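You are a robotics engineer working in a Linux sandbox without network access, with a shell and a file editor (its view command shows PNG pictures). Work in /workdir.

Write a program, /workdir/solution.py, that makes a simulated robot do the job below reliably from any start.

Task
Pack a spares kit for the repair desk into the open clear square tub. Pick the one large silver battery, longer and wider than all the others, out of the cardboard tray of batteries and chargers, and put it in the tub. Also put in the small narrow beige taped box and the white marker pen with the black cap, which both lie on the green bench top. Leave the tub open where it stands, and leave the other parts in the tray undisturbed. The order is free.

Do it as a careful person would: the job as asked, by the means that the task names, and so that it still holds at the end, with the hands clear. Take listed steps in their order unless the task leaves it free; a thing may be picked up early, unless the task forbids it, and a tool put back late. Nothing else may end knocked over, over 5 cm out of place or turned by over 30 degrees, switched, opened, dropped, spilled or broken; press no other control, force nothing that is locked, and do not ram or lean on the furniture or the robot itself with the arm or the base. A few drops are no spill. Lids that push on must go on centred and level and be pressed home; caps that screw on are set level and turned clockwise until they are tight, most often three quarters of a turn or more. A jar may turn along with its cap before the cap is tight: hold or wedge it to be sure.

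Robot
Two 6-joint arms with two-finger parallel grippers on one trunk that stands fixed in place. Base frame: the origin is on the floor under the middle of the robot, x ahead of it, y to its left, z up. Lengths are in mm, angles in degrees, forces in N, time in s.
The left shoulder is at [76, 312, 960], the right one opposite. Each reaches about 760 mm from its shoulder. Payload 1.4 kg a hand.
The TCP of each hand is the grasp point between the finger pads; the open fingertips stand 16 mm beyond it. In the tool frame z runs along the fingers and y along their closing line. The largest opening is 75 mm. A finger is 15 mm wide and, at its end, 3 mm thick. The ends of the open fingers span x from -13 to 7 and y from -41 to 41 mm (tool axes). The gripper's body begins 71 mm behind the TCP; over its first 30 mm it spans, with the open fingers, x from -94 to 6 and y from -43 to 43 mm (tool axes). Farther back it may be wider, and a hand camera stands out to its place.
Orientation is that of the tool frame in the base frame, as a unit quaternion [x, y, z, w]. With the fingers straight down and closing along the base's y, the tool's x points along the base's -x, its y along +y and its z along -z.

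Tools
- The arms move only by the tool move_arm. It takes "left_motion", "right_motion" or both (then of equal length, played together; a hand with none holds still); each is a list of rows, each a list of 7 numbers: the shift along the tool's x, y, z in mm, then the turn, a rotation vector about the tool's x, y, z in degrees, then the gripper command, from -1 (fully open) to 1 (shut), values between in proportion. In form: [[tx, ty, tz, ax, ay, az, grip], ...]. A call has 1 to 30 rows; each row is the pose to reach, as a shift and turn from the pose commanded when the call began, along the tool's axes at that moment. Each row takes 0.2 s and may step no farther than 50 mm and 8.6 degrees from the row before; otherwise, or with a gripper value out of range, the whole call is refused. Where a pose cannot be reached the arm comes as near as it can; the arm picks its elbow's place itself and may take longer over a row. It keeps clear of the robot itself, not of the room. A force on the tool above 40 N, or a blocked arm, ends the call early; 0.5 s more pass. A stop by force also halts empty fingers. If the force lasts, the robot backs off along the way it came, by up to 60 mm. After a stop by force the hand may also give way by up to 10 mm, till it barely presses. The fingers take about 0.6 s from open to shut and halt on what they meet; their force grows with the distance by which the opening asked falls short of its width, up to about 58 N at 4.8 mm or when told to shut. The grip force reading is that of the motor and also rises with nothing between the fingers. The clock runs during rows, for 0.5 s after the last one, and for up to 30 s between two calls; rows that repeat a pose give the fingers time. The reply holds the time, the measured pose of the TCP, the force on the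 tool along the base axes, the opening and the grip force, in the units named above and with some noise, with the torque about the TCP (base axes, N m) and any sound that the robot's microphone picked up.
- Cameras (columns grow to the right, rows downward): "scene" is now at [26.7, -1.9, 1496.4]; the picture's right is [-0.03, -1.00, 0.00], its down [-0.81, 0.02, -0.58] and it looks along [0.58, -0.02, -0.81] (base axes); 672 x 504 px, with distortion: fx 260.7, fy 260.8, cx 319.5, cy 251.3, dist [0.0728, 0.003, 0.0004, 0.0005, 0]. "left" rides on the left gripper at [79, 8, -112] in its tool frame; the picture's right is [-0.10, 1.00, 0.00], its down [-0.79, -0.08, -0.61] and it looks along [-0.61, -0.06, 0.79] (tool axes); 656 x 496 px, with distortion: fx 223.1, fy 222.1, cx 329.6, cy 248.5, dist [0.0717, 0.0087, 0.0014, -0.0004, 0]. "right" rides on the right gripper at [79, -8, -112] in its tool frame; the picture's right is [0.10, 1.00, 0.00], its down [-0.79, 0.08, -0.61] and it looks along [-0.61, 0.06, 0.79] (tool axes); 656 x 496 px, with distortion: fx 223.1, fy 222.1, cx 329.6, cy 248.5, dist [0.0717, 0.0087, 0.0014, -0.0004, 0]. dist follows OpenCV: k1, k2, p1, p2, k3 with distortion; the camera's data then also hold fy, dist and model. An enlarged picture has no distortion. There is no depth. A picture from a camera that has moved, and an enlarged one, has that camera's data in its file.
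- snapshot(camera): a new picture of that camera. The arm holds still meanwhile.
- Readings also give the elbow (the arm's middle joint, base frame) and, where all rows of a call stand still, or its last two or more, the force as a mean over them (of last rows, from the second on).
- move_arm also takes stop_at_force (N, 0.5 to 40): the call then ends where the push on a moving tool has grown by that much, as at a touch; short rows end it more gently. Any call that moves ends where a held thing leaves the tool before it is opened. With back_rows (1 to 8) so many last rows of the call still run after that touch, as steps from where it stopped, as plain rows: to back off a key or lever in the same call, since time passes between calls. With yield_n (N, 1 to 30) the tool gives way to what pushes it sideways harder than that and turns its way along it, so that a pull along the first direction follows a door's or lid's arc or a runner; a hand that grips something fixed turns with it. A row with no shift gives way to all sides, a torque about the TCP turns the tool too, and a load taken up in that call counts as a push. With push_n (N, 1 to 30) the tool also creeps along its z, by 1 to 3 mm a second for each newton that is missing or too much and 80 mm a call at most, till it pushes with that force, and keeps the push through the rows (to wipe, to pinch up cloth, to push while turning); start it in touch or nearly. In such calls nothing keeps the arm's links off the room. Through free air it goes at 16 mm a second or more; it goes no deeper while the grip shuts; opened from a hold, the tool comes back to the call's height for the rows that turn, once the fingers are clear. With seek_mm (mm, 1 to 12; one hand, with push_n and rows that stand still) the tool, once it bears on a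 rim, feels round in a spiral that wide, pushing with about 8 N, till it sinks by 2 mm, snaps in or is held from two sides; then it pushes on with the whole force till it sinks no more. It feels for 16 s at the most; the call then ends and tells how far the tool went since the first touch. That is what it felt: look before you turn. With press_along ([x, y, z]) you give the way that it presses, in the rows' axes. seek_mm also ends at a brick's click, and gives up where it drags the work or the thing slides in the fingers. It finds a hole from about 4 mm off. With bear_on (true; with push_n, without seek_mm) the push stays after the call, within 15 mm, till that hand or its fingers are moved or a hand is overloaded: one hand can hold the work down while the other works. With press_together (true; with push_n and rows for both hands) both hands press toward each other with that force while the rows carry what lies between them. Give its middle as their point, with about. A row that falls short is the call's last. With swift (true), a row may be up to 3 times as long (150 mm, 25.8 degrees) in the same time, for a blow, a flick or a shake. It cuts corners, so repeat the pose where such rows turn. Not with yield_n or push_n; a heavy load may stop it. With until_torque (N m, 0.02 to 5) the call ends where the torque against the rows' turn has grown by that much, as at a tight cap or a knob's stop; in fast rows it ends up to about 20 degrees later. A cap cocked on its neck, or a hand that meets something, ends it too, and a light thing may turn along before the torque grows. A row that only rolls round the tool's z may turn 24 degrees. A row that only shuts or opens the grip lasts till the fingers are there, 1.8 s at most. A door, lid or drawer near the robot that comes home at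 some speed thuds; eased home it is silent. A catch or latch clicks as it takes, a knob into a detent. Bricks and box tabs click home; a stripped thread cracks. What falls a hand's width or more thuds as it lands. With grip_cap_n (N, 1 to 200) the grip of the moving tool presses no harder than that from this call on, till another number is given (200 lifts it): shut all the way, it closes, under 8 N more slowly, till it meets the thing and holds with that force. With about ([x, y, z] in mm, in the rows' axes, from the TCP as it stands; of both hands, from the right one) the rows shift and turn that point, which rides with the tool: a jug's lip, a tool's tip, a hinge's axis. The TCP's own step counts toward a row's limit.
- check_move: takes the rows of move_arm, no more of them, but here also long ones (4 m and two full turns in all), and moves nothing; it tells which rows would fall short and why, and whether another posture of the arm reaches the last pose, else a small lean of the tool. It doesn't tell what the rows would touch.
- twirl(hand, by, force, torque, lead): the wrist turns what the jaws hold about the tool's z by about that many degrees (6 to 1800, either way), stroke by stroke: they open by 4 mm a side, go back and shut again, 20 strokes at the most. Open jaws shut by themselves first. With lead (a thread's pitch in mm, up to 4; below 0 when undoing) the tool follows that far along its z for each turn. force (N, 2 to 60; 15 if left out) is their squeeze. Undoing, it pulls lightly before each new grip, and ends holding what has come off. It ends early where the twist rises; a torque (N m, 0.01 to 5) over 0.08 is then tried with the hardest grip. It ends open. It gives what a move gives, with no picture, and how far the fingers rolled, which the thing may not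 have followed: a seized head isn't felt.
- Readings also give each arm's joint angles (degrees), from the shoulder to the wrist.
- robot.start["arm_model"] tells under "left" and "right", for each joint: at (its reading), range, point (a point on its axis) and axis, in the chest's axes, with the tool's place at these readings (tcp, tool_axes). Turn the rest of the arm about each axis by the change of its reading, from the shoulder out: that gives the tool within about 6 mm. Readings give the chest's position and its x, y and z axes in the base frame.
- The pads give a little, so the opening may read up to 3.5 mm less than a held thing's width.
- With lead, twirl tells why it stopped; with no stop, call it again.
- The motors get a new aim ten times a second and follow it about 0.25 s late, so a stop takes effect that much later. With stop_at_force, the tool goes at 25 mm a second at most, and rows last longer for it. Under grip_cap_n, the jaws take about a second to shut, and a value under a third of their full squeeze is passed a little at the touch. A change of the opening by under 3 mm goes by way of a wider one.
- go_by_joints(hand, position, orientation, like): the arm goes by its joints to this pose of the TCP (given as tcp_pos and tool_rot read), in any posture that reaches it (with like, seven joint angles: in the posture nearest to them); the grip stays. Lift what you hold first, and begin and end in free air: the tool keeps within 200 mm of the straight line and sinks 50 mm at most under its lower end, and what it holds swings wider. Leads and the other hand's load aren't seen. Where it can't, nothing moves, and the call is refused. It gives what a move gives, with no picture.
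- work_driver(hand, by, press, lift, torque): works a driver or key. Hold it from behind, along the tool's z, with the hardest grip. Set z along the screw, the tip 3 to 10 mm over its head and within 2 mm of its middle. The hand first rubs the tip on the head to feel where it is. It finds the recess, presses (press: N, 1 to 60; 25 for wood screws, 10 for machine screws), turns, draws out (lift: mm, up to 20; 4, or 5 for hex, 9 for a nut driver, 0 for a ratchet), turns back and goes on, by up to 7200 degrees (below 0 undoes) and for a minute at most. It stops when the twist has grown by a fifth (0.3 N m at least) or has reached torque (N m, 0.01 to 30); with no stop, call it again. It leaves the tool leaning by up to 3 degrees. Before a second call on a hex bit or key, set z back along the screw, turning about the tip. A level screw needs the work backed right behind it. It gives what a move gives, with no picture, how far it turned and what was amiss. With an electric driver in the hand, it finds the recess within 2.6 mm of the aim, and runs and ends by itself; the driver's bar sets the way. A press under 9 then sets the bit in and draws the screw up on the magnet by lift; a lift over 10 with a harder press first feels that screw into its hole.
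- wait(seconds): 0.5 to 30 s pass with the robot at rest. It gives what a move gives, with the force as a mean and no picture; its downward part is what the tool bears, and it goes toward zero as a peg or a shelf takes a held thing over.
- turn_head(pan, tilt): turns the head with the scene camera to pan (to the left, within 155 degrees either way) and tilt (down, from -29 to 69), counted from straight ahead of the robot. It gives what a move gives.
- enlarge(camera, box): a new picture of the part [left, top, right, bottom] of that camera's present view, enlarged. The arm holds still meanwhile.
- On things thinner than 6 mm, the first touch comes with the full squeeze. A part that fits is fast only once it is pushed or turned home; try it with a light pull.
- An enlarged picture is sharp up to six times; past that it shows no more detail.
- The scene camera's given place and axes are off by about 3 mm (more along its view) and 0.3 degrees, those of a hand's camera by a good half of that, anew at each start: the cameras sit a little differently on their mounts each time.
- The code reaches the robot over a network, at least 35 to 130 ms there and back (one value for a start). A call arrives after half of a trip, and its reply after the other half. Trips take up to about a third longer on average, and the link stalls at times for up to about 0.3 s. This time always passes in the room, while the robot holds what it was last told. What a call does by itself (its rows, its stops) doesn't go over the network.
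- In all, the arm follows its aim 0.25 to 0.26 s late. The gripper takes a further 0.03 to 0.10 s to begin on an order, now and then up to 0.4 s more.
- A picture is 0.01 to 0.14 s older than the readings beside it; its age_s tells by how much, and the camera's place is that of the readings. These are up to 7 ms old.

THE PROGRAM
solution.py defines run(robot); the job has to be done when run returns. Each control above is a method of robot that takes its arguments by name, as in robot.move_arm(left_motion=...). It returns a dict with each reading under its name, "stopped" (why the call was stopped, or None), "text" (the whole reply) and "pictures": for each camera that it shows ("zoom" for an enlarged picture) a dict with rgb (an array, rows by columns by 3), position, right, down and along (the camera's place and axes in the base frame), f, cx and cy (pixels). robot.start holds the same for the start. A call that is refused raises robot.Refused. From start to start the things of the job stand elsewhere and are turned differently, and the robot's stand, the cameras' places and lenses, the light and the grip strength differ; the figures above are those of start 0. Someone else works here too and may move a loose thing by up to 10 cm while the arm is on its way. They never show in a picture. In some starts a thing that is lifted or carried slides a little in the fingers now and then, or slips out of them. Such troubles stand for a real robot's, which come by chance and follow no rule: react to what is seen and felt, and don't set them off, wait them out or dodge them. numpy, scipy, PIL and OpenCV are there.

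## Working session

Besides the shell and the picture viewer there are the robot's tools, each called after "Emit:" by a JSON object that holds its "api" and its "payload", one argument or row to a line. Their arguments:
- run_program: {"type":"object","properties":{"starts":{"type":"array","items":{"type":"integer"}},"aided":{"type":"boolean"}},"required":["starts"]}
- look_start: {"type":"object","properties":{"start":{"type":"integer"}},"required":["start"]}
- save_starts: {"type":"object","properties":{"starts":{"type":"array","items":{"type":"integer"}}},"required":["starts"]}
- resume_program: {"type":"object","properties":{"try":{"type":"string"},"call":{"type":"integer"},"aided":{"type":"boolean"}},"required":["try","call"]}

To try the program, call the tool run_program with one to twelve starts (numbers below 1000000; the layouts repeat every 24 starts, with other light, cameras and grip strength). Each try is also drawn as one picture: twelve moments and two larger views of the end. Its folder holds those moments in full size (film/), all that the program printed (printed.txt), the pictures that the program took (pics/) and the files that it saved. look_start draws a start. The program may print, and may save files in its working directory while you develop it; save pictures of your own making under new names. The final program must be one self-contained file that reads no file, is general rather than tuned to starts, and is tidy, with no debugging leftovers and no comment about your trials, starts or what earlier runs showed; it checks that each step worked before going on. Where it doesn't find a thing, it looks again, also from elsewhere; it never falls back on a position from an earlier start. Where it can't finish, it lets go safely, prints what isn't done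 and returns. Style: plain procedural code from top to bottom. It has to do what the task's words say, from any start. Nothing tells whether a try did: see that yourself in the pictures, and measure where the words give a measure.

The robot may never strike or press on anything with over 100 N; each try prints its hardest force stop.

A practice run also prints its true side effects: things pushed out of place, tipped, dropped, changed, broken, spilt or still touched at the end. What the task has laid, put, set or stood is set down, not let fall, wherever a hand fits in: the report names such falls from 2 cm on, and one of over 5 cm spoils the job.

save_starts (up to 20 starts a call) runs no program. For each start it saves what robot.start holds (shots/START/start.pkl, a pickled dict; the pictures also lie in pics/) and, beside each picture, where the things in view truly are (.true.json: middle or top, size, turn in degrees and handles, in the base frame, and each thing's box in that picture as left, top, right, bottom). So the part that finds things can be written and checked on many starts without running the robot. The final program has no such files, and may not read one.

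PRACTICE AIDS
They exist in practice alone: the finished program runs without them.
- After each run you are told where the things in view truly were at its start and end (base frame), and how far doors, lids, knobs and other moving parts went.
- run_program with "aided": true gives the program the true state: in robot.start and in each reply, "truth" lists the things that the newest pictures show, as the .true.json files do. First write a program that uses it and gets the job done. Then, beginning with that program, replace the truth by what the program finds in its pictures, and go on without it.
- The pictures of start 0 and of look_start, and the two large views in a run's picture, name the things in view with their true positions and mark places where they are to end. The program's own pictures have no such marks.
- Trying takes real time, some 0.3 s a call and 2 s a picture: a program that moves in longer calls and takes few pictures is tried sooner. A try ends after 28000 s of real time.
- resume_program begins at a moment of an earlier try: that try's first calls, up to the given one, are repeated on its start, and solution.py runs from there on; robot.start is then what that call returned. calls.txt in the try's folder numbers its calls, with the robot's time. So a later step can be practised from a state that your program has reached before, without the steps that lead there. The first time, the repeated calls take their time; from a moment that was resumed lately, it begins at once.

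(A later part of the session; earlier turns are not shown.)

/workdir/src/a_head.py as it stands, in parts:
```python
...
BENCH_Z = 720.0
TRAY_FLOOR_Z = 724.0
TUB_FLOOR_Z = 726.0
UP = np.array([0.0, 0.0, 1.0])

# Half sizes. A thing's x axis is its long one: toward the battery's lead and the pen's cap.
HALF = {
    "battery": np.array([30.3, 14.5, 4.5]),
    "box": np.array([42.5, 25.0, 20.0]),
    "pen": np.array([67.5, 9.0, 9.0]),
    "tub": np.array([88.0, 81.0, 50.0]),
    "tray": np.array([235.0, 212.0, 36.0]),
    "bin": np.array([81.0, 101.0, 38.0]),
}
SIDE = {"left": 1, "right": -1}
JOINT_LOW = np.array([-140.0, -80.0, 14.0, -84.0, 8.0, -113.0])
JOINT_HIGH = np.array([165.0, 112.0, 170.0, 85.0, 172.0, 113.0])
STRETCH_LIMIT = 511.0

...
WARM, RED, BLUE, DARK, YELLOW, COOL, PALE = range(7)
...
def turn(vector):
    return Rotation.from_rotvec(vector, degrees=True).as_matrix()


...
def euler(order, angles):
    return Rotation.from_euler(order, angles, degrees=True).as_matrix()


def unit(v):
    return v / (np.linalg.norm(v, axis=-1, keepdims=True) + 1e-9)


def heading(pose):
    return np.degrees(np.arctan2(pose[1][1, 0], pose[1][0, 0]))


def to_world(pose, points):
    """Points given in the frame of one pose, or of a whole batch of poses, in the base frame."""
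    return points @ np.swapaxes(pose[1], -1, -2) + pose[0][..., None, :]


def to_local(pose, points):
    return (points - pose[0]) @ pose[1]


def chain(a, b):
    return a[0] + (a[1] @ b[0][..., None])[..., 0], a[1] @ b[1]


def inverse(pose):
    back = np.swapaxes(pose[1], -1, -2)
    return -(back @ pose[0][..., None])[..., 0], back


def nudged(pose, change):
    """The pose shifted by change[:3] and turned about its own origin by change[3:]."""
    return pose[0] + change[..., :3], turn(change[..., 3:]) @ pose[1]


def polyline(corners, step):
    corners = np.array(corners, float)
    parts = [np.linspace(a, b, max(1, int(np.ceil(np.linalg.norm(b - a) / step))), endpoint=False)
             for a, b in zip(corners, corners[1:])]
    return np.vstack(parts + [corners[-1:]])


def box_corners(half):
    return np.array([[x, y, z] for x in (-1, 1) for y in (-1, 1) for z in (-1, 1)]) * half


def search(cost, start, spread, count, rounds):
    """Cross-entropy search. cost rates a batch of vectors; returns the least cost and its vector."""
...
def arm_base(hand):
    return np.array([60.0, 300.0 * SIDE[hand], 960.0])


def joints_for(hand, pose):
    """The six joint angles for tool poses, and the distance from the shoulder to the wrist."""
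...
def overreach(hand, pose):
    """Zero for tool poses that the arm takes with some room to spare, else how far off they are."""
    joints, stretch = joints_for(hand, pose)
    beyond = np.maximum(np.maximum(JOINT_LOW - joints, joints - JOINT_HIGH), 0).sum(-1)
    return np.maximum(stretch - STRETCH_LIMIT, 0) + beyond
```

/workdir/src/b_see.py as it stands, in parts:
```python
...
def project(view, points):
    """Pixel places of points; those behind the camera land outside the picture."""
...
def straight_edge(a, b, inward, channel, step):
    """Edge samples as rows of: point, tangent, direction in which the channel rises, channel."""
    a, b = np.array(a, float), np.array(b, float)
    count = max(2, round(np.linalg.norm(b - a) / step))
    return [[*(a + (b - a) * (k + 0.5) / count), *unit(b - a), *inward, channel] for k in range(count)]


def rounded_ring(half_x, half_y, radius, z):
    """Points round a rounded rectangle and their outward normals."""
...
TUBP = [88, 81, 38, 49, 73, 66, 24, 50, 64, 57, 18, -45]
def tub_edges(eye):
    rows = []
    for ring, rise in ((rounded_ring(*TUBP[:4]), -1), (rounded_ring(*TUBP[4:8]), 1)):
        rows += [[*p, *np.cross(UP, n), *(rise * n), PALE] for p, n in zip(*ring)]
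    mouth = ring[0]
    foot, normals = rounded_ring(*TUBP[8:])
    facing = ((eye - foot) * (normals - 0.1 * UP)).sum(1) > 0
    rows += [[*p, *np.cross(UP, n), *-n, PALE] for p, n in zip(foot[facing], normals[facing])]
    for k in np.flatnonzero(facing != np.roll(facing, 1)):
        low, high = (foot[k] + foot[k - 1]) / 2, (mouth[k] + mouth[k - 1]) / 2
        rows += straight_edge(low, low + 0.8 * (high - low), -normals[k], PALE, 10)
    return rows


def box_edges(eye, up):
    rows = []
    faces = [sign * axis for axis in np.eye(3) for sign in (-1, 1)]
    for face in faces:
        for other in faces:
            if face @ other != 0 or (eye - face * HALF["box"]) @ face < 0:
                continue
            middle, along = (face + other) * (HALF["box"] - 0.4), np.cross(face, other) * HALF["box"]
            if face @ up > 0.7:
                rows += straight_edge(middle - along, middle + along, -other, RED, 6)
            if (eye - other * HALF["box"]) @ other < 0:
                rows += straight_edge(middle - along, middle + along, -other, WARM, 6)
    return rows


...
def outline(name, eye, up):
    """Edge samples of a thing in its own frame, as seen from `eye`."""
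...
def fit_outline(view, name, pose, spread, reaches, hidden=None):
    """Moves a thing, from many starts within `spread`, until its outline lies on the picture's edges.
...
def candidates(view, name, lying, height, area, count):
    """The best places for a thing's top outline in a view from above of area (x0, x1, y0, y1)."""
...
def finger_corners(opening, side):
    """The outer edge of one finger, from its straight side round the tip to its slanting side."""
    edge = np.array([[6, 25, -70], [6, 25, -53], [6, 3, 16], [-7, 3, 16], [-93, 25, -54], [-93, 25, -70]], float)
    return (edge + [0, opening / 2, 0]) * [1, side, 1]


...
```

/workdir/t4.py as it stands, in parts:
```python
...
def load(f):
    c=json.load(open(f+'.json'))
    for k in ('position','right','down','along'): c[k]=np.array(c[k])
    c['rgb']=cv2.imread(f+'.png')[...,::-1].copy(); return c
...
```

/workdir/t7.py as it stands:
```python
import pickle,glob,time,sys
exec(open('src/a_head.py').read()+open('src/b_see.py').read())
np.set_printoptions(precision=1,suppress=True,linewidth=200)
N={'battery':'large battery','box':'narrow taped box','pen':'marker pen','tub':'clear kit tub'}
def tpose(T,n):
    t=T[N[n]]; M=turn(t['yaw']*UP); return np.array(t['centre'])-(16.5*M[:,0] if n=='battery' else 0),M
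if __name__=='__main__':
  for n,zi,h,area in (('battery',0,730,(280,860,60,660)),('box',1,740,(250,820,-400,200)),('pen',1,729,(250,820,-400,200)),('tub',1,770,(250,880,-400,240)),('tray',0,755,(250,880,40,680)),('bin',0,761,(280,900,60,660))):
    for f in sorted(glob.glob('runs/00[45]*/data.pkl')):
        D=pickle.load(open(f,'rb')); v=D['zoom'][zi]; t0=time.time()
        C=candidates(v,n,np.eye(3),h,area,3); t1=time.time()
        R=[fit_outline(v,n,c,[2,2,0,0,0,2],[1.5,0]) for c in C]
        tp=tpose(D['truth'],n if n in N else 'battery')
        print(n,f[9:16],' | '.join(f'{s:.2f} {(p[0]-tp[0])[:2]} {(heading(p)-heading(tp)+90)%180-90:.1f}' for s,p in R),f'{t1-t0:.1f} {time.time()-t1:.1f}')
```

View /workdir/v/a.png

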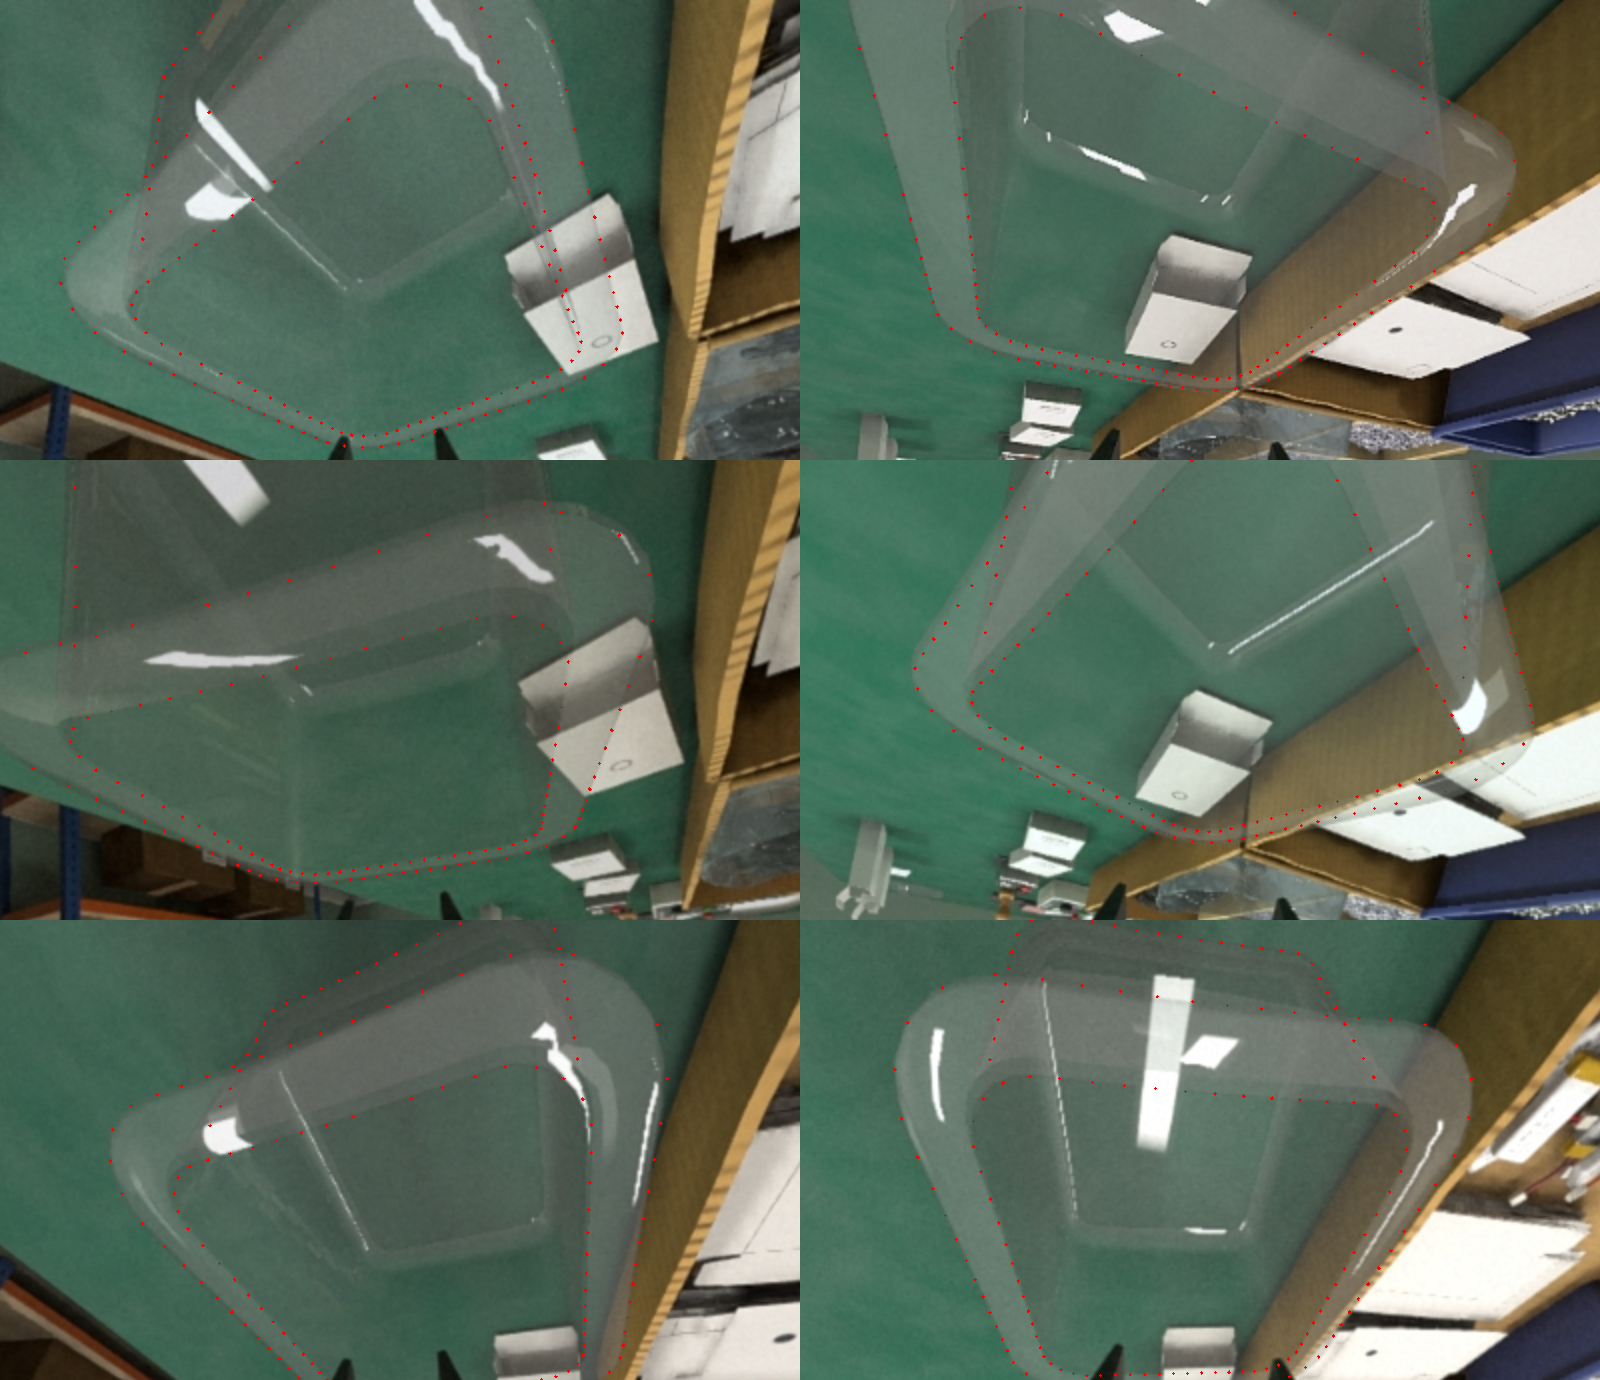

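```bash
cd /workdir && python3 - <<'E'
s=open('src/b_see.py').read()
a=s.index('TUBP ='); b=s.index('def box_edges')
s=s[:a]+'''def tub_edges(eye):
    channel = PALE if np.linalg.norm(eye) < 500 else WARM
    flange, mouth = rounded_ring(88, 80.5, 37, 50), rounded_ring(71.5, 65.5, 22.5, 50)
    foot, normals = rounded_ring(65.5, 59.5, 20, -43)
    rows = []
    for ring, rise in ((flange, -1), (mouth, 1)):
        rows += [[*p, *np.cross(UP, n), *(rise * n), channel] for p, n in zip(*ring)]
    facing = ((eye - foot) * (normals - 0.1 * UP)).sum(1) > 0
    rows += [[*p, *np.cross(UP, n), *-n, channel] for p, n in zip(foot[facing], normals[facing])]
    for k in np.flatnonzero(facing != np.roll(facing, 1)):
        low, high = (foot[k] + foot[k - 1]) / 2, (mouth[0][k] + mouth[0][k - 1]) / 2
        rows += straight_edge(low, low + 0.8 * (high - low), -normals[k], channel, 10)
    return rows


'''+s[b:]
open('src/b_see.py','w').write(s)
E
cat > t10.py <<'E'
from t7 import *
import t7
Ds=[pickle.load(open(f,'rb')) for f in sorted(glob.glob('runs/00[45]*/data.pkl'))]
ims=[]
for ch in (6,0):
  t7.WARM=ch
  for D in Ds:
    v=D['zoom'][1]; tp=tpose(D['truth'],'tub'); t0=time.time()
    C=candidates(v,'tub',np.eye(3),770,(250,880,-400,240),3); t1=time.time()
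    C=C+[(C[0][0],turn(90*UP)@C[0][1])]
    R=[fit_outline(v,'tub',c,[3,3,0,0,0,2],[6,3]) for c in C]
    print(ch,' | '.join(f"{s['match']:.2f} {(s['pose'][0]-tp[0])[:2]} {(heading(s['pose'])-heading(tp)+90)%180-90:.1f}" for s in R),f'{t1-t0:.1f} {time.time()-t1:.1f}')
    if ch==0:
        s=max(R,key=lambda s:s['match']); im=cv2.resize(v['rgb'][...,::-1],None,fx=2,fy=2); U=project(v,to_world(s['pose'],outline('tub',to_local(s['pose'],v['position']),UP)[0]))*2+.5
        for u in U: cv2.circle(im,(int(u[0]*8),int(u[1]*8)),6,(0,0,255),-1,shift=3)
        ims.append(cv2.getRectSubPix(im,(400,400),tuple(U.mean(0))))
cv2.imwrite('v/a.png',np.vstack([np.hstack(ims[i:i+4]) for i in range(0,len(ims),4)]))
E
time python3 t10.py
```

```text
6 0.62 [-1.7 -3.6] 0.0 | 0.36 [ -0.4 -25.3] -0.5 | 0.31 [  1.1 -45.7] -0.5 | 0.35 [-7.5  1.8] 89.6 0.5 0.2
6 0.62 [-1.7  4.8] 0.4 | 0.37 [6.8 9.6] -89.1 | 0.29 [-45.6  17.5] -0.7 | 0.37 [5.8 9.2] -89.1 0.5 0.1
6 0.60 [-2.8  0.3] -0.5 | 0.25 [ -1.7 -40.3] -6.5 | 0.24 [-43.8  -4.3] -0.7 | 0.33 [-8.9  5. ] 89.5 0.5 0.1
6 0.52 [-4.6 -0. ] -0.4 | 0.26 [  31.1 -141.5] -0.1 | 0.25 [-28.1  -6.3] -1.9 | 0.31 [-11.3   4. ] 89.6 0.5 0.1
6 0.45 [-13.   -5.1] 0.4 | 0.26 [-19.3 -29.3] 0.0 | 0.27 [-22.3 -51.3] 2.6 | 0.28 [-19.8  -2.3] 89.7 0.5 0.1
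6 0.27 [-1.4  2.2] 0.1 | 0.20 [ -3.2 -45.9] 0.5 | 0.16 [ -32.4 -148. ] -72.0 | 0.08 [-4.5  2. ] 89.8 0.5 0.1
6 0.44 [ 0.4 -0.6] -0.2 | 0.30 [  1.3 -11. ] -0.2 | 0.18 [  34.2 -151.5] -84.3 | 0.21 [-5.6  4.1] 89.6 0.5 0.1
6 0.46 [ 0.5 -0.3] 0.0 | 0.21 [ 113.1 -121.3] 83.9 | 0.26 [143.  -56.4] 88.0 | 0.26 [8.5 3.5] -89.1 0.5 0.1
0 0.49 [-1.8 -3.7] -0.0 | 0.22 [  1.1 -40.6] 1.2 | 0.18 [-302.3   29.6] -4.5 | 0.16 [ 3.4 -2.5] 88.9 0.5 0.1
0 0.51 [-1.7  4.8] 0.4 | 0.23 [ 7.  36.1] 1.0 | 0.19 [-301.2   34.2] -74.0 | 0.28 [5. 9.] -88.6 0.5 0.1
0 0.50 [-3.2 -0.1] -0.6 | 0.24 [ 97.2 180.3] 86.3 | 0.26 [-4.4 25.5] -4.5 | 0.14 [-4.6  0.7] 88.8 0.5 0.1
0 0.50 [-5.  -0.3] -0.4 | 0.19 [-275.4   23.5] 74.7 | 0.19 [-6.8 31. ] -11.7 | 0.14 [-6.2 -3.2] -89.3 0.5 0.1
0 0.42 [-12.5  -5.5] 0.1 | 0.19 [-317.9   32.7] 11.7 | 0.17 [-318.5 -183.3] 12.0 | 0.21 [-20.   -3.8] 89.7 0.5 0.1
0 0.45 [-2.2  2.2] 0.0 | 0.22 [-286.2  -99.5] -86.4 | 0.22 [-285.8   60. ] -86.6 | 0.11 [-2.7  0.5] -89.5 0.5 0.1
0 0.52 [ 0.  -0.6] -0.5 | 0.23 [-2.3 52.4] -5.7 | 0.24 [116.9 208.9] 85.2 | 0.11 [-0.9  3.1] -89.7 0.5 0.1
0 0.55 [ 0.4 -0.6] -0.1 | 0.26 [-31.1  11.3] -0.1 | 0.18 [-264.8   31.1] -69.2 | 0.29 [7.5 2.1] -90.0 0.5 0.1
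real	0m10.090s
user	0m10.154s
sys	0m0.152s
```

View /workdir/v/a.png

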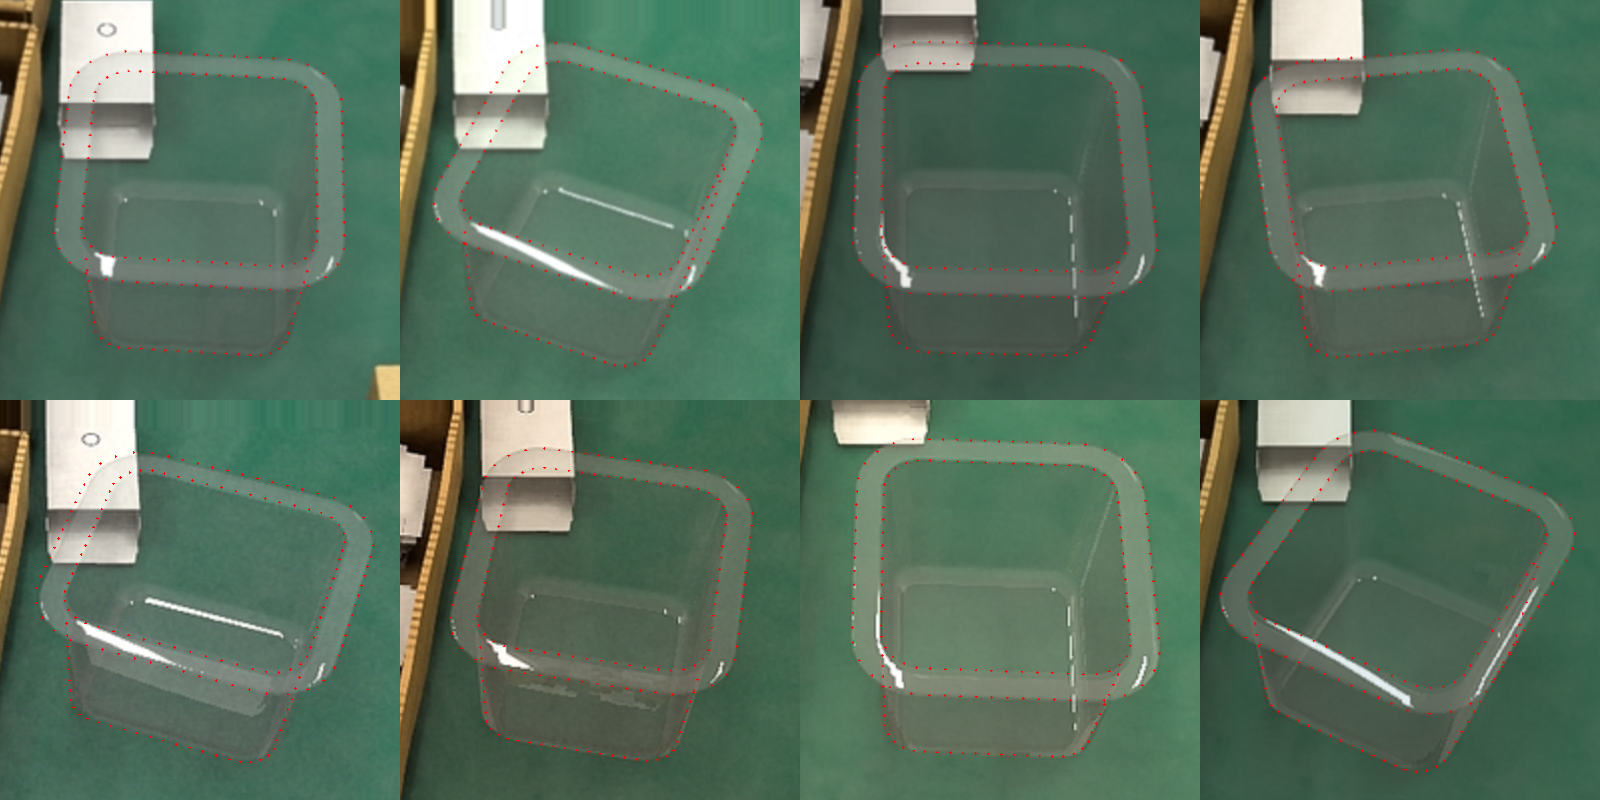

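```bash
cd /workdir && python3 - <<'E'
s=open('src/a_head.py').read()
s=s.replace('[81.0, 101.0, 38.0]','[80.0, 99.0, 38.0]')
s=s.replace('''SIDE = {''','''KIT = ("battery", "box", "pen")
FINGER_ROOM = {"battery": 16.0, "box": 24.0, "pen": 22.0}
RELEASE_ROOM = 8.0

SIDE = {''')
s=s.replace('''TUB_FLOOR_Z = 726.0
''','''TUB_FLOOR_Z = 726.0
HEAP_TOP_Z = 762.0
TRAVEL_Z = 842.0
''')
s=s.replace('''UP = np.array([0.0, 0.0, 1.0])
''','''UP = np.array([0.0, 0.0, 1.0])
FINGERS_DOWN = np.diag([-1.0, 1.0, -1.0])
''')
s=s.replace('''STRETCH_LIMIT = 511.0''','''JOINT_LAG = np.array([0.2, 0.7, 0.9, 0.7, 0.25, 0.35])
STRETCH_LIMIT = 511.0''')
s+='''def within_reach(hand, pose):
    """The pose drawn back toward the shoulder, where the arm is too short for it."""
    for _ in range(2):
        excess = np.maximum(joints_for(hand, pose)[1] - STRETCH_LIMIT - 2, 0)
        pose = pose[0] - excess[..., None] * unit((pose[0] - arm_base(hand)) * [1, 1, 0]), pose[1]
    return pose


'''
s=s.replace('''def polyline''','''def lifted(pose, height):
    return pose[0] + np.multiply.outer(height, UP), pose[1]


def polyline''')
open('src/a_head.py','w').write(s)
E
cat > src/c_plan.py <<'E'
# ---------------------------------------------------------------- planning

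def hand_points(hand, opening):
    """Points on the outer edges of the fingers, the gripper's body and its camera, in the tool frame."""
    camera_y = 8 * SIDE[hand]
    parts = [polyline([[-15, 0, -90], [-15, 0, -118], [74, camera_y, -117]], 12)]
    for side in (-1, 1):
        finger = finger_corners(opening, side)
        parts += [polyline(finger, 8), polyline(finger[[1, 4]], 14),
                  polyline([[6, 0, -71], [6, 43, -71], [-94, 43, -71], [-94, 0, -71]], 15) * [1, side, 1],
                  polyline([[6, 0, -86], [6, 43, -86]], 15) * [1, side, 1],
                  [[x, camera_y + 12 * side, z] for x, z in ((73, -119), (90, -104), (105, -121), (88, -136))]]
    return np.vstack(parts)


def body_points(name):
    grid = np.meshgrid(np.linspace(-1, 1, 9), [-1, 0, 1], [-1, 1])
    points = np.stack(grid, -1).reshape(-1, 3) * HALF[name]
    if name == "battery":
        return np.vstack([points, polyline([[40, 0, 0], [63, 0, 0]], 8)])
    return points * ([1, 0.85, 0.85] if name == "pen" else 1)


def outside(local, half_x, half_y, radius):
    """Level distance of points from a rounded rectangle, below zero within it."""
    return corner_distance(np.abs(local[..., 0]) - half_x + radius, np.abs(local[..., 1]) - half_y + radius) - radius


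def corner_distance(a, b):
    return np.hypot(np.maximum(a, 0), np.maximum(b, 0)) + np.minimum(np.maximum(a, b), 0)


def lies_in(world, container, pose):
    return outside(to_local(world[container], pose[0]), *HALF[container][:2] - 20, 20) < 0


def gap_to(name, pose, points):
    """The least distance from points (the last but one axis) to a thing."""
    local = to_local(pose, points)
    above = np.abs(local[..., 2]) - HALF[name][2] if name in KIT else local[..., 2] - HALF[name][2]
    if name == "tub":
        mouth = outside(local, 71.5, 65.5, 22.5)
        gaps = corner_distance(np.maximum(0.09 * np.minimum(above, 0) - mouth, mouth - 16), above)
    elif name == "tray":
        wall = outside(local, *HALF[name][:2], 0)
        gaps = np.minimum(corner_distance(np.abs(wall + 10) - 10, above), corner_distance(wall, points[..., 2] - HEAP_TOP_Z))
    else:
        gaps = corner_distance(outside(local, *HALF[name][:2], 0), above)
    return gaps.min(-1)


def crowding(gap, wanted):
    return 0.6 * np.maximum(wanted - gap, 0) ** 2


def grip_frame(name, pose):
    """Tool axes for gripping a thing from straight above across its narrower side, and its half sizes along them."""
    upright = np.argmax(np.abs(pose[1][2]))
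    long, narrow = (axis for axis in range(3) if axis != upright)
    x = unit(pose[1][:, long] * [1, 1, 0])
    return np.stack([x, np.cross(-UP, x), -UP], 1), HALF[name][[long, narrow, upright]]


def grip_pose(name, pose, facing, choice):
    """Tool poses for choices of (shift along the thing, pitch about the closing line, lean to the side)."""
    axes, half = grip_frame(name, pose)
    axes = axes * [facing, facing, 1]
    matrix = axes @ euler("XY", choice[..., [2, 1]] * [1, -1])
    tips = box_corners(np.array([6.5, half[1] + 3, 0])) + [0, 0, 16]
    lowest = (matrix[..., 2, :] @ tips.T).min(-1)
    depth = min(2 * half[2], 26.0)
    pad = matrix[..., 2] * (16 - depth / 2) * [1, 1, 0]
    return lifted((pose[0] + choice[..., :1] * axes[:, 0] - pad, matrix), half[2] - depth - lowest)


def release_pose(tub, held, choice):
    """Tool poses for choices of (the thing's middle from the tub's, the hand's heading, tilt and roll)."""
    matrix = euler("ZYX", choice[..., 3:] * [1, -1, 1]) @ FINGERS_DOWN
    return tub[0] + choice[..., :3] - (matrix @ held[0][..., None])[..., 0], matrix


def reach_cost(arm, tool):
    read = nudged(tool, -arm["error"])
    high = within_reach(arm["hand"], lifted(read, 130.0))
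    return 12 * overreach(arm["hand"], read) + 6 * np.maximum(overreach(arm["hand"], high) - 4, 0)


def grip_cost(arm, world, name, tool, choice):
    half = grip_frame(name, world[name])[1]
    local = hand_points(arm["hand"], 2 * half[1] + FINGER_ROOM[name])
    points = to_world(tool, local)
    body = points[:, local[:, 2] < -50]
    cost = reach_cost(arm, tool) + crowding(body[..., 2].min(1) - BENCH_Z, 20)
    for other, pose in world.items():
        if other != name:
            reaching_in = other == "tray" and lies_in(world, "tray", world[name])
            cost += crowding(gap_to(other, pose, body if reaching_in else points), 7 if other == "bin" else 14)
    off_middle = choice[:, 0] / min(half[0], 40)
    return cost + 10 * off_middle ** 2 + 80 * off_middle ** 4 + 0.004 * (choice[:, 1] - 15) ** 2 + 0.1 * choice[:, 2] ** 2


def release_cost(arm, world, name, held, opening, choice):
    """The height at which the thing is let go, plus penalties for what is tight or out of reach."""
    tool = release_pose(world["tub"], held, choice)
    hand, body = to_world(tool, hand_points(arm["hand"], opening)), to_world(chain(tool, held), body_points(name))
    cost = choice[:, 2] + reach_cost(arm, tool) + 0.002 * choice[:, 5] ** 2
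    cost += crowding(45 - np.linalg.norm(choice[:, :2], axis=1), 0)
    cost += crowding(np.minimum(hand[..., 2].min(1), body[..., 2].min(1)) - TUB_FLOOR_Z, -2)
    for other, pose in world.items():
        if other in KIT and other != name:
            sunk = lifted(pose, -8.0 * lies_in(world, "tub", pose))
            cost += crowding(gap_to(other, sunk, hand), 5) + crowding(gap_to(other, sunk, body), 6)
        elif other in ("tub", "tray"):
            for points in (hand, body):
                gap = gap_to(other, pose, points)
                cost += crowding(gap, 7) + 0.03 * crowding(gap, 16)
    return cost


def best_of(cost, starts, spread):
    """Searches briefly from each start, then at length from the better ones."""
    rough = sorted((search(cost, start, spread, 100, 12) for start in starts), key=lambda found: found[0])
    return min((search(cost, choice, 0.4 * np.array(spread), 140, 22) for _, choice in rough[:2]),
               key=lambda found: found[0])


def release_starts(arm, tub):
    away = tub[0] - arm_base(arm["hand"])
    return [[0, 0, 10, np.degrees(np.arctan2(away[1], away[0])) + swerve, 30, 0] for swerve in (-40, 0, 40)]


def plan_release(arm, world, name, held, opening, guess):
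    def cost(choices):
        return release_cost(arm, world, name, held, opening, choices) + 0.003 * np.square(choices - guess)[:, 3:].sum(1)

    return best_of(cost, [guess], [8, 8, 8, 8, 6, 6])


def plan_job(arms, world, name):
    """Chooses the hand, the grip and the release that together set a thing down lowest with room to spare."""
    opening = 2 * grip_frame(name, world[name])[1][1] + RELEASE_ROOM
    plans = []
    for arm in arms:
        if np.linalg.norm((world[name][0] - arm_base(arm["hand"]))[:2]) > 720:
            continue
        for facing in (-1, 1):
            def cost(choices):
                tool = grip_pose(name, world[name], facing, choices[:, :3])
                held = chain(inverse(tool), world[name])
                return (grip_cost(arm, world, name, tool, choices[:, :3])
                        + release_cost(arm, world, name, held, opening, choices[:, 3:]))

            starts = [[0, 15, 0] + start for start in release_starts(arm, world["tub"])]
            total, choice = best_of(cost, starts, [8, 12, 6, 15, 15, 15, 20, 10, 10])
            plans.append({"cost": total, "arm": arm, "facing": facing, "grip": choice[:3], "release": choice[3:]})
    return min(plans, key=lambda plan: plan["cost"], default=None)


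E
cat > p2.py <<'E'
import pickle,glob,time,sys,json
exec(''.join(open(f'src/{f}.py').read() for f in ('a_head','b_see','c_plan')))
np.set_printoptions(precision=0,suppress=True,linewidth=200)
N={'battery':'large battery','box':'narrow taped box','pen':'marker pen','tub':'clear kit tub'}
def tpose(T,n):
    t=T[N[n]]; M=turn(t['yaw']*UP); return np.array(t['centre'])-(16.5*M[:,0] if n=='battery' else 0),M
def tworld(s):
    T={}
    for c in ['scene','left','right']:
        for t in json.load(open(f'shots/{s}/pics/000_{c}.true.json'))['things']: T[t['name']]=t
    w={n:tpose(T,n) for n in N}; w['battery']=(w['battery'][0]-[0,0,1],turn(2*UP)@w['battery'][1]); b=w['battery'][0]
    w['tray']=(b+[-31,-50,26],np.eye(3)); w['bin']=(b+[128,55,30],turn(-2.3*UP)); return w
if __name__=='__main__':
  arms=[dict(hand=h,error=np.zeros(6)) for h in SIDE]
  for s in map(int,sys.argv[1:]):
    w=tworld(s); print(s,w['tub'][0][:2],round(heading(w['tub'])))
    for n in KIT:
        t0=time.time(); p=plan_job(arms,w,n); a=p['arm']; g=grip_pose(n,w[n],p['facing'],p['grip']); held=chain(inverse(g),w[n]); r=release_pose(w['tub'],held,p['release']); th=chain(r,held)
        gc=grip_cost(a,w,n,grip_pose(n,w[n],p['facing'],p['grip'][None]),p['grip'][None])[0]
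        H=to_world(r,hand_points(a['hand'],2*HALF[n][1]+8)); B=to_world(th,body_points(n))
        print(f"  {n:7} {a['hand'][0]} {p['facing']:2} c{p['cost']:.0f} gc{gc:.0f}",p['grip'],p['release'],f"z {th[0][2]:.0f} low {B[:,2].min():.0f} gaps {gap_to('tub',w['tub'],H):.1f} {gap_to('tub',w['tub'],B):.1f} incl {np.degrees(np.arcsin(th[1][2,:2]))} t{time.time()-t0:.1f}")
        w[n]=(np.r_[th[0][:2],726+HALF[n][2]],turn(heading(th)*UP))
E
export OMP_NUM_THREADS=1; (python3 p2.py 0 1 2 3 4 6 8 > v/o1 &  python3 p2.py 11 13 14 16 17 19 > v/o2; wait); cat v/o1 v/o2
```

```text
0 [553.  -5.] 85
  battery l -1 c-37 gc5 [ 2. 20. -6.] [  5.  15. -42. -93.  20.   6.] z 728 low 723 gaps 13.8 15.5 incl [-0. -0.] t1.5
  box     r -1 c-17 gc0 [-1. 16. -0.] [ -4.   2. -18.  -6.  21.   2.] z 752 low 727 gaps 14.9 12.7 incl [6. 2.] t3.1
  pen     r -1 c2 gc0 [ 0. 21.  0.] [ 0.  0.  1. 44. 21. -0.] z 771 low 764 gaps 16.5 10.4 incl [-0.  0.] t3.2
1 [639.  40.] -176
  battery l  1 c-30 gc10 [ 6. 33.  9.] [  9.   0. -42.  16.  34. -10.] z 728 low 723 gaps 7.6 9.8 incl [-1. -0.] t1.6
  box     l  1 c-14 gc2 [ 3. 38.  1.] [  3.  -4. -18.   0.  38.  -1.] z 752 low 732 gaps 10.0 16.2 incl [ 0. -0.] t3.2
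  pen     l -1 c4 gc2 [-2. 36. -1.] [  0.  -2.   1. -36.  36.   1.] z 771 low 764 gaps 12.8 9.4 incl [0. 0.] t3.2
2 [675.  -8.] -16
  battery l -1 c-12 gc6 [-7.  7. -7.] [ 17.   1. -21. -20.  54.   5.] z 749 low 723 gaps 6.6 10.6 incl [48. -2.] t1.5
  box     l  1 c-9 gc6 [-7. 52.  1.] [  5.  -1. -17. -13.  53.  -4.] z 753 low 731 gaps 6.6 15.8 incl [-1.  1.] t3.1
  pen     r  1 c12 gc3 [-7. 39.  1.] [-1.  3.  7. 25. 49. -1.] z 777 low 758 gaps 6.6 9.4 incl [-9. -0.] t3.1
3 [660.   4.] -3
  battery l  1 c-22 gc10 [ 3. 34.  8.] [ 12.  -7. -35.   4.  43. -15.] z 735 low 725 gaps 5.6 13.1 incl [-9.  3.] t1.5
  box     l -1 c-11 gc5 [-3. 51.  1.] [  7.  -0. -18.  -2.  51.  -2.] z 752 low 732 gaps 7.7 13.8 incl [0. 0.] t3.3
  pen     r  1 c10 gc3 [-3. 40. -0.] [ 0.  4.  5. 35. 46. -0.] z 775 low 760 gaps 6.7 9.3 incl [-6.  0.] t3.0
4 [560. -24.] 6
  battery l -1 c-35 gc5 [ 1. 24. -6.] [-13.   5. -41.   3.  24.  -0.] z 729 low 723 gaps 10.2 13.3 incl [-0. -6.] t1.4
  box     r -1 c-17 gc0 [ 1. 18.  0.] [ -6.   6. -18.   4.  18.   6.] z 752 low 730 gaps 10.9 15.8 incl [0. 6.] t2.9
  pen     r -1 c2 gc0 [ 0. 21. -0.] [-0.  0.  1. 47. 21. -0.] z 771 low 764 gaps 15.8 10.4 incl [ 0. -0.] t2.9
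6 [597.  35.] -21
  battery l -1 c-36 gc5 [-0. 20. -7.] [-12.  21. -42. -24.  21.   7.] z 728 low 723 gaps 11.5 14.3 incl [ 1. -0.] t1.4
  box     l -1 c-17 gc1 [ 2. 25.  1.] [ -5.   1. -18. -23.  25.   0.] z 752 low 731 gaps 10.6 15.1 incl [-1.  1.] t3.0
  pen     l  1 c8 gc5 [ 5. 36. -5.] [  0.  -0.   1. -64.  36.   4.] z 771 low 763 gaps 8.8 10.2 incl [0. 3.] t3.1
8 [654. -54.] 96
  battery l  1 c-0 gc7 [-6. 17.  7.] [ 15. -15. -12.  11.  49. -29.] z 758 low 723 gaps 5.7 17.0 incl [-34.  13.] t1.5
  box     r  1 c-15 gc2 [-1. 34. -1.] [ -1.  -4. -17.   7.  38.   1.] z 753 low 730 gaps 10.1 14.5 incl [-3.  0.] t3.0
  pen     r  1 c8 gc3 [-7. 42.  1.] [ 1. -5.  1. 52. 43. -0.] z 771 low 763 gaps 6.8 7.8 incl [-0. -1.] t3.0
11 [574.   3.] 7
  battery l -1 c-36 gc5 [-1. 20. -6.] [ -5.  15. -42. -82.  21.   7.] z 728 low 723 gaps 9.6 10.0 incl [ 0. -0.] t1.5
  box     r  1 c-17 gc0 [ 2. 24.  0.] [ -7.   4. -18.   6.  24.   4.] z 752 low 730 gaps 10.7 14.5 incl [-0. -4.] t3.3
  pen     l  1 c2 gc0 [ 1. 25.  0.] [ -0.   0.   1. -34.  25.  -0.] z 771 low 764 gaps 16.6 10.4 incl [-0. -0.] t3.3
13 [587. -21.] -91
  battery l  1 c-31 gc9 [ 7. 30.  8.] [ 16.   4. -42.   3.  30.  -8.] z 728 low 723 gaps 8.5 10.3 incl [-0. -0.] t1.6
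  box     r -1 c-17 gc0 [ 1. 25.  0.] [  0.   7. -18.  -4.  25.   8.] z 752 low 729 gaps 15.3 14.8 incl [0. 7.] t3.3
  pen     r -1 c12 gc8 [ 5. 36.  8.] [ 8. -0.  2. 55. 36. -3.] z 772 low 763 gaps 12.6 7.3 incl [-0.  5.] t3.3
14 [647.  43.] -165
  battery l  1 c-28 gc10 [ 6. 34.  9.] [ 10.  -1. -41.  21.  35. -13.] z 729 low 723 gaps 6.8 9.9 incl [-2.  2.] t1.6
  box     r -1 c-8 gc3 [-10.  35.  -0.] [  0.   1. -13.   9.  50.   8.] z 757 low 724 gaps 6.9 18.1 incl [15.  5.] t3.1
  pen     l -1 c11 gc1 [-8. 24. -1.] [ -6.   0.   8. -29.  37.   1.] z 778 low 756 gaps 15.1 7.0 incl [13. -0.] t3.3
16 [672. -14.] -21
  battery l -1 c-12 gc6 [-7.  7. -7.] [ 17.   1. -21. -27.  54.   8.] z 749 low 723 gaps 6.6 10.8 incl [47. -0.] t1.6
  box     r -1 c-3 gc3 [-11.  31.  -3.] [  4.  14.  -8. -23.  51.  18.] z 762 low 724 gaps 6.4 12.1 incl [22.  8.] t1.6
  pen     l -1 c4 gc0 [-7. 17.  0.] [ -9. -31.  -0. -15.  51. -18.] z 770 low 723 gaps 6.8 6.2 incl [ 35. -11.] t3.2
17 [686. -16.] -102
  battery l  1 c7 gc8 [-10.  15.   7.] [ 12.  12.  -3. -15.  56.   0.] z 767 low 726 gaps 6.0 18.9 incl [-41.  -6.] t1.5
  box     r -1 c-3 gc4 [-11.  37.  -2.] [  2.  13. -11. -25.  46.  29.] z 759 low 724 gaps 6.2 10.5 incl [12. 18.] t3.0
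  pen     r  1 c12 gc1 [-10.  24.   0.] [ 4. -6.  8. 36. 52. -3.] z 778 low 740 gaps 6.8 9.8 incl [-28.   1.] t3.0
19 [619.  44.] -87
  battery l -1 c-32 gc5 [-0. 19. -7.] [ 18.  18. -38. -90.  21.  19.] z 732 low 724 gaps 10.9 15.7 incl [ 2. 11.] t1.4
  box     l  1 c-19 gc0 [-1. 23.  0.] [ -3.   0. -20.   3.  32.  -0.] z 750 low 724 gaps 14.8 12.2 incl [-9. -0.] t3.0
  pen     l  1 c3 gc1 [-1. 32. -0.] [  0.   0.   1. -46.  32.   0.] z 771 low 764 gaps 12.9 10.4 incl [-0.  0.] t3.5
```

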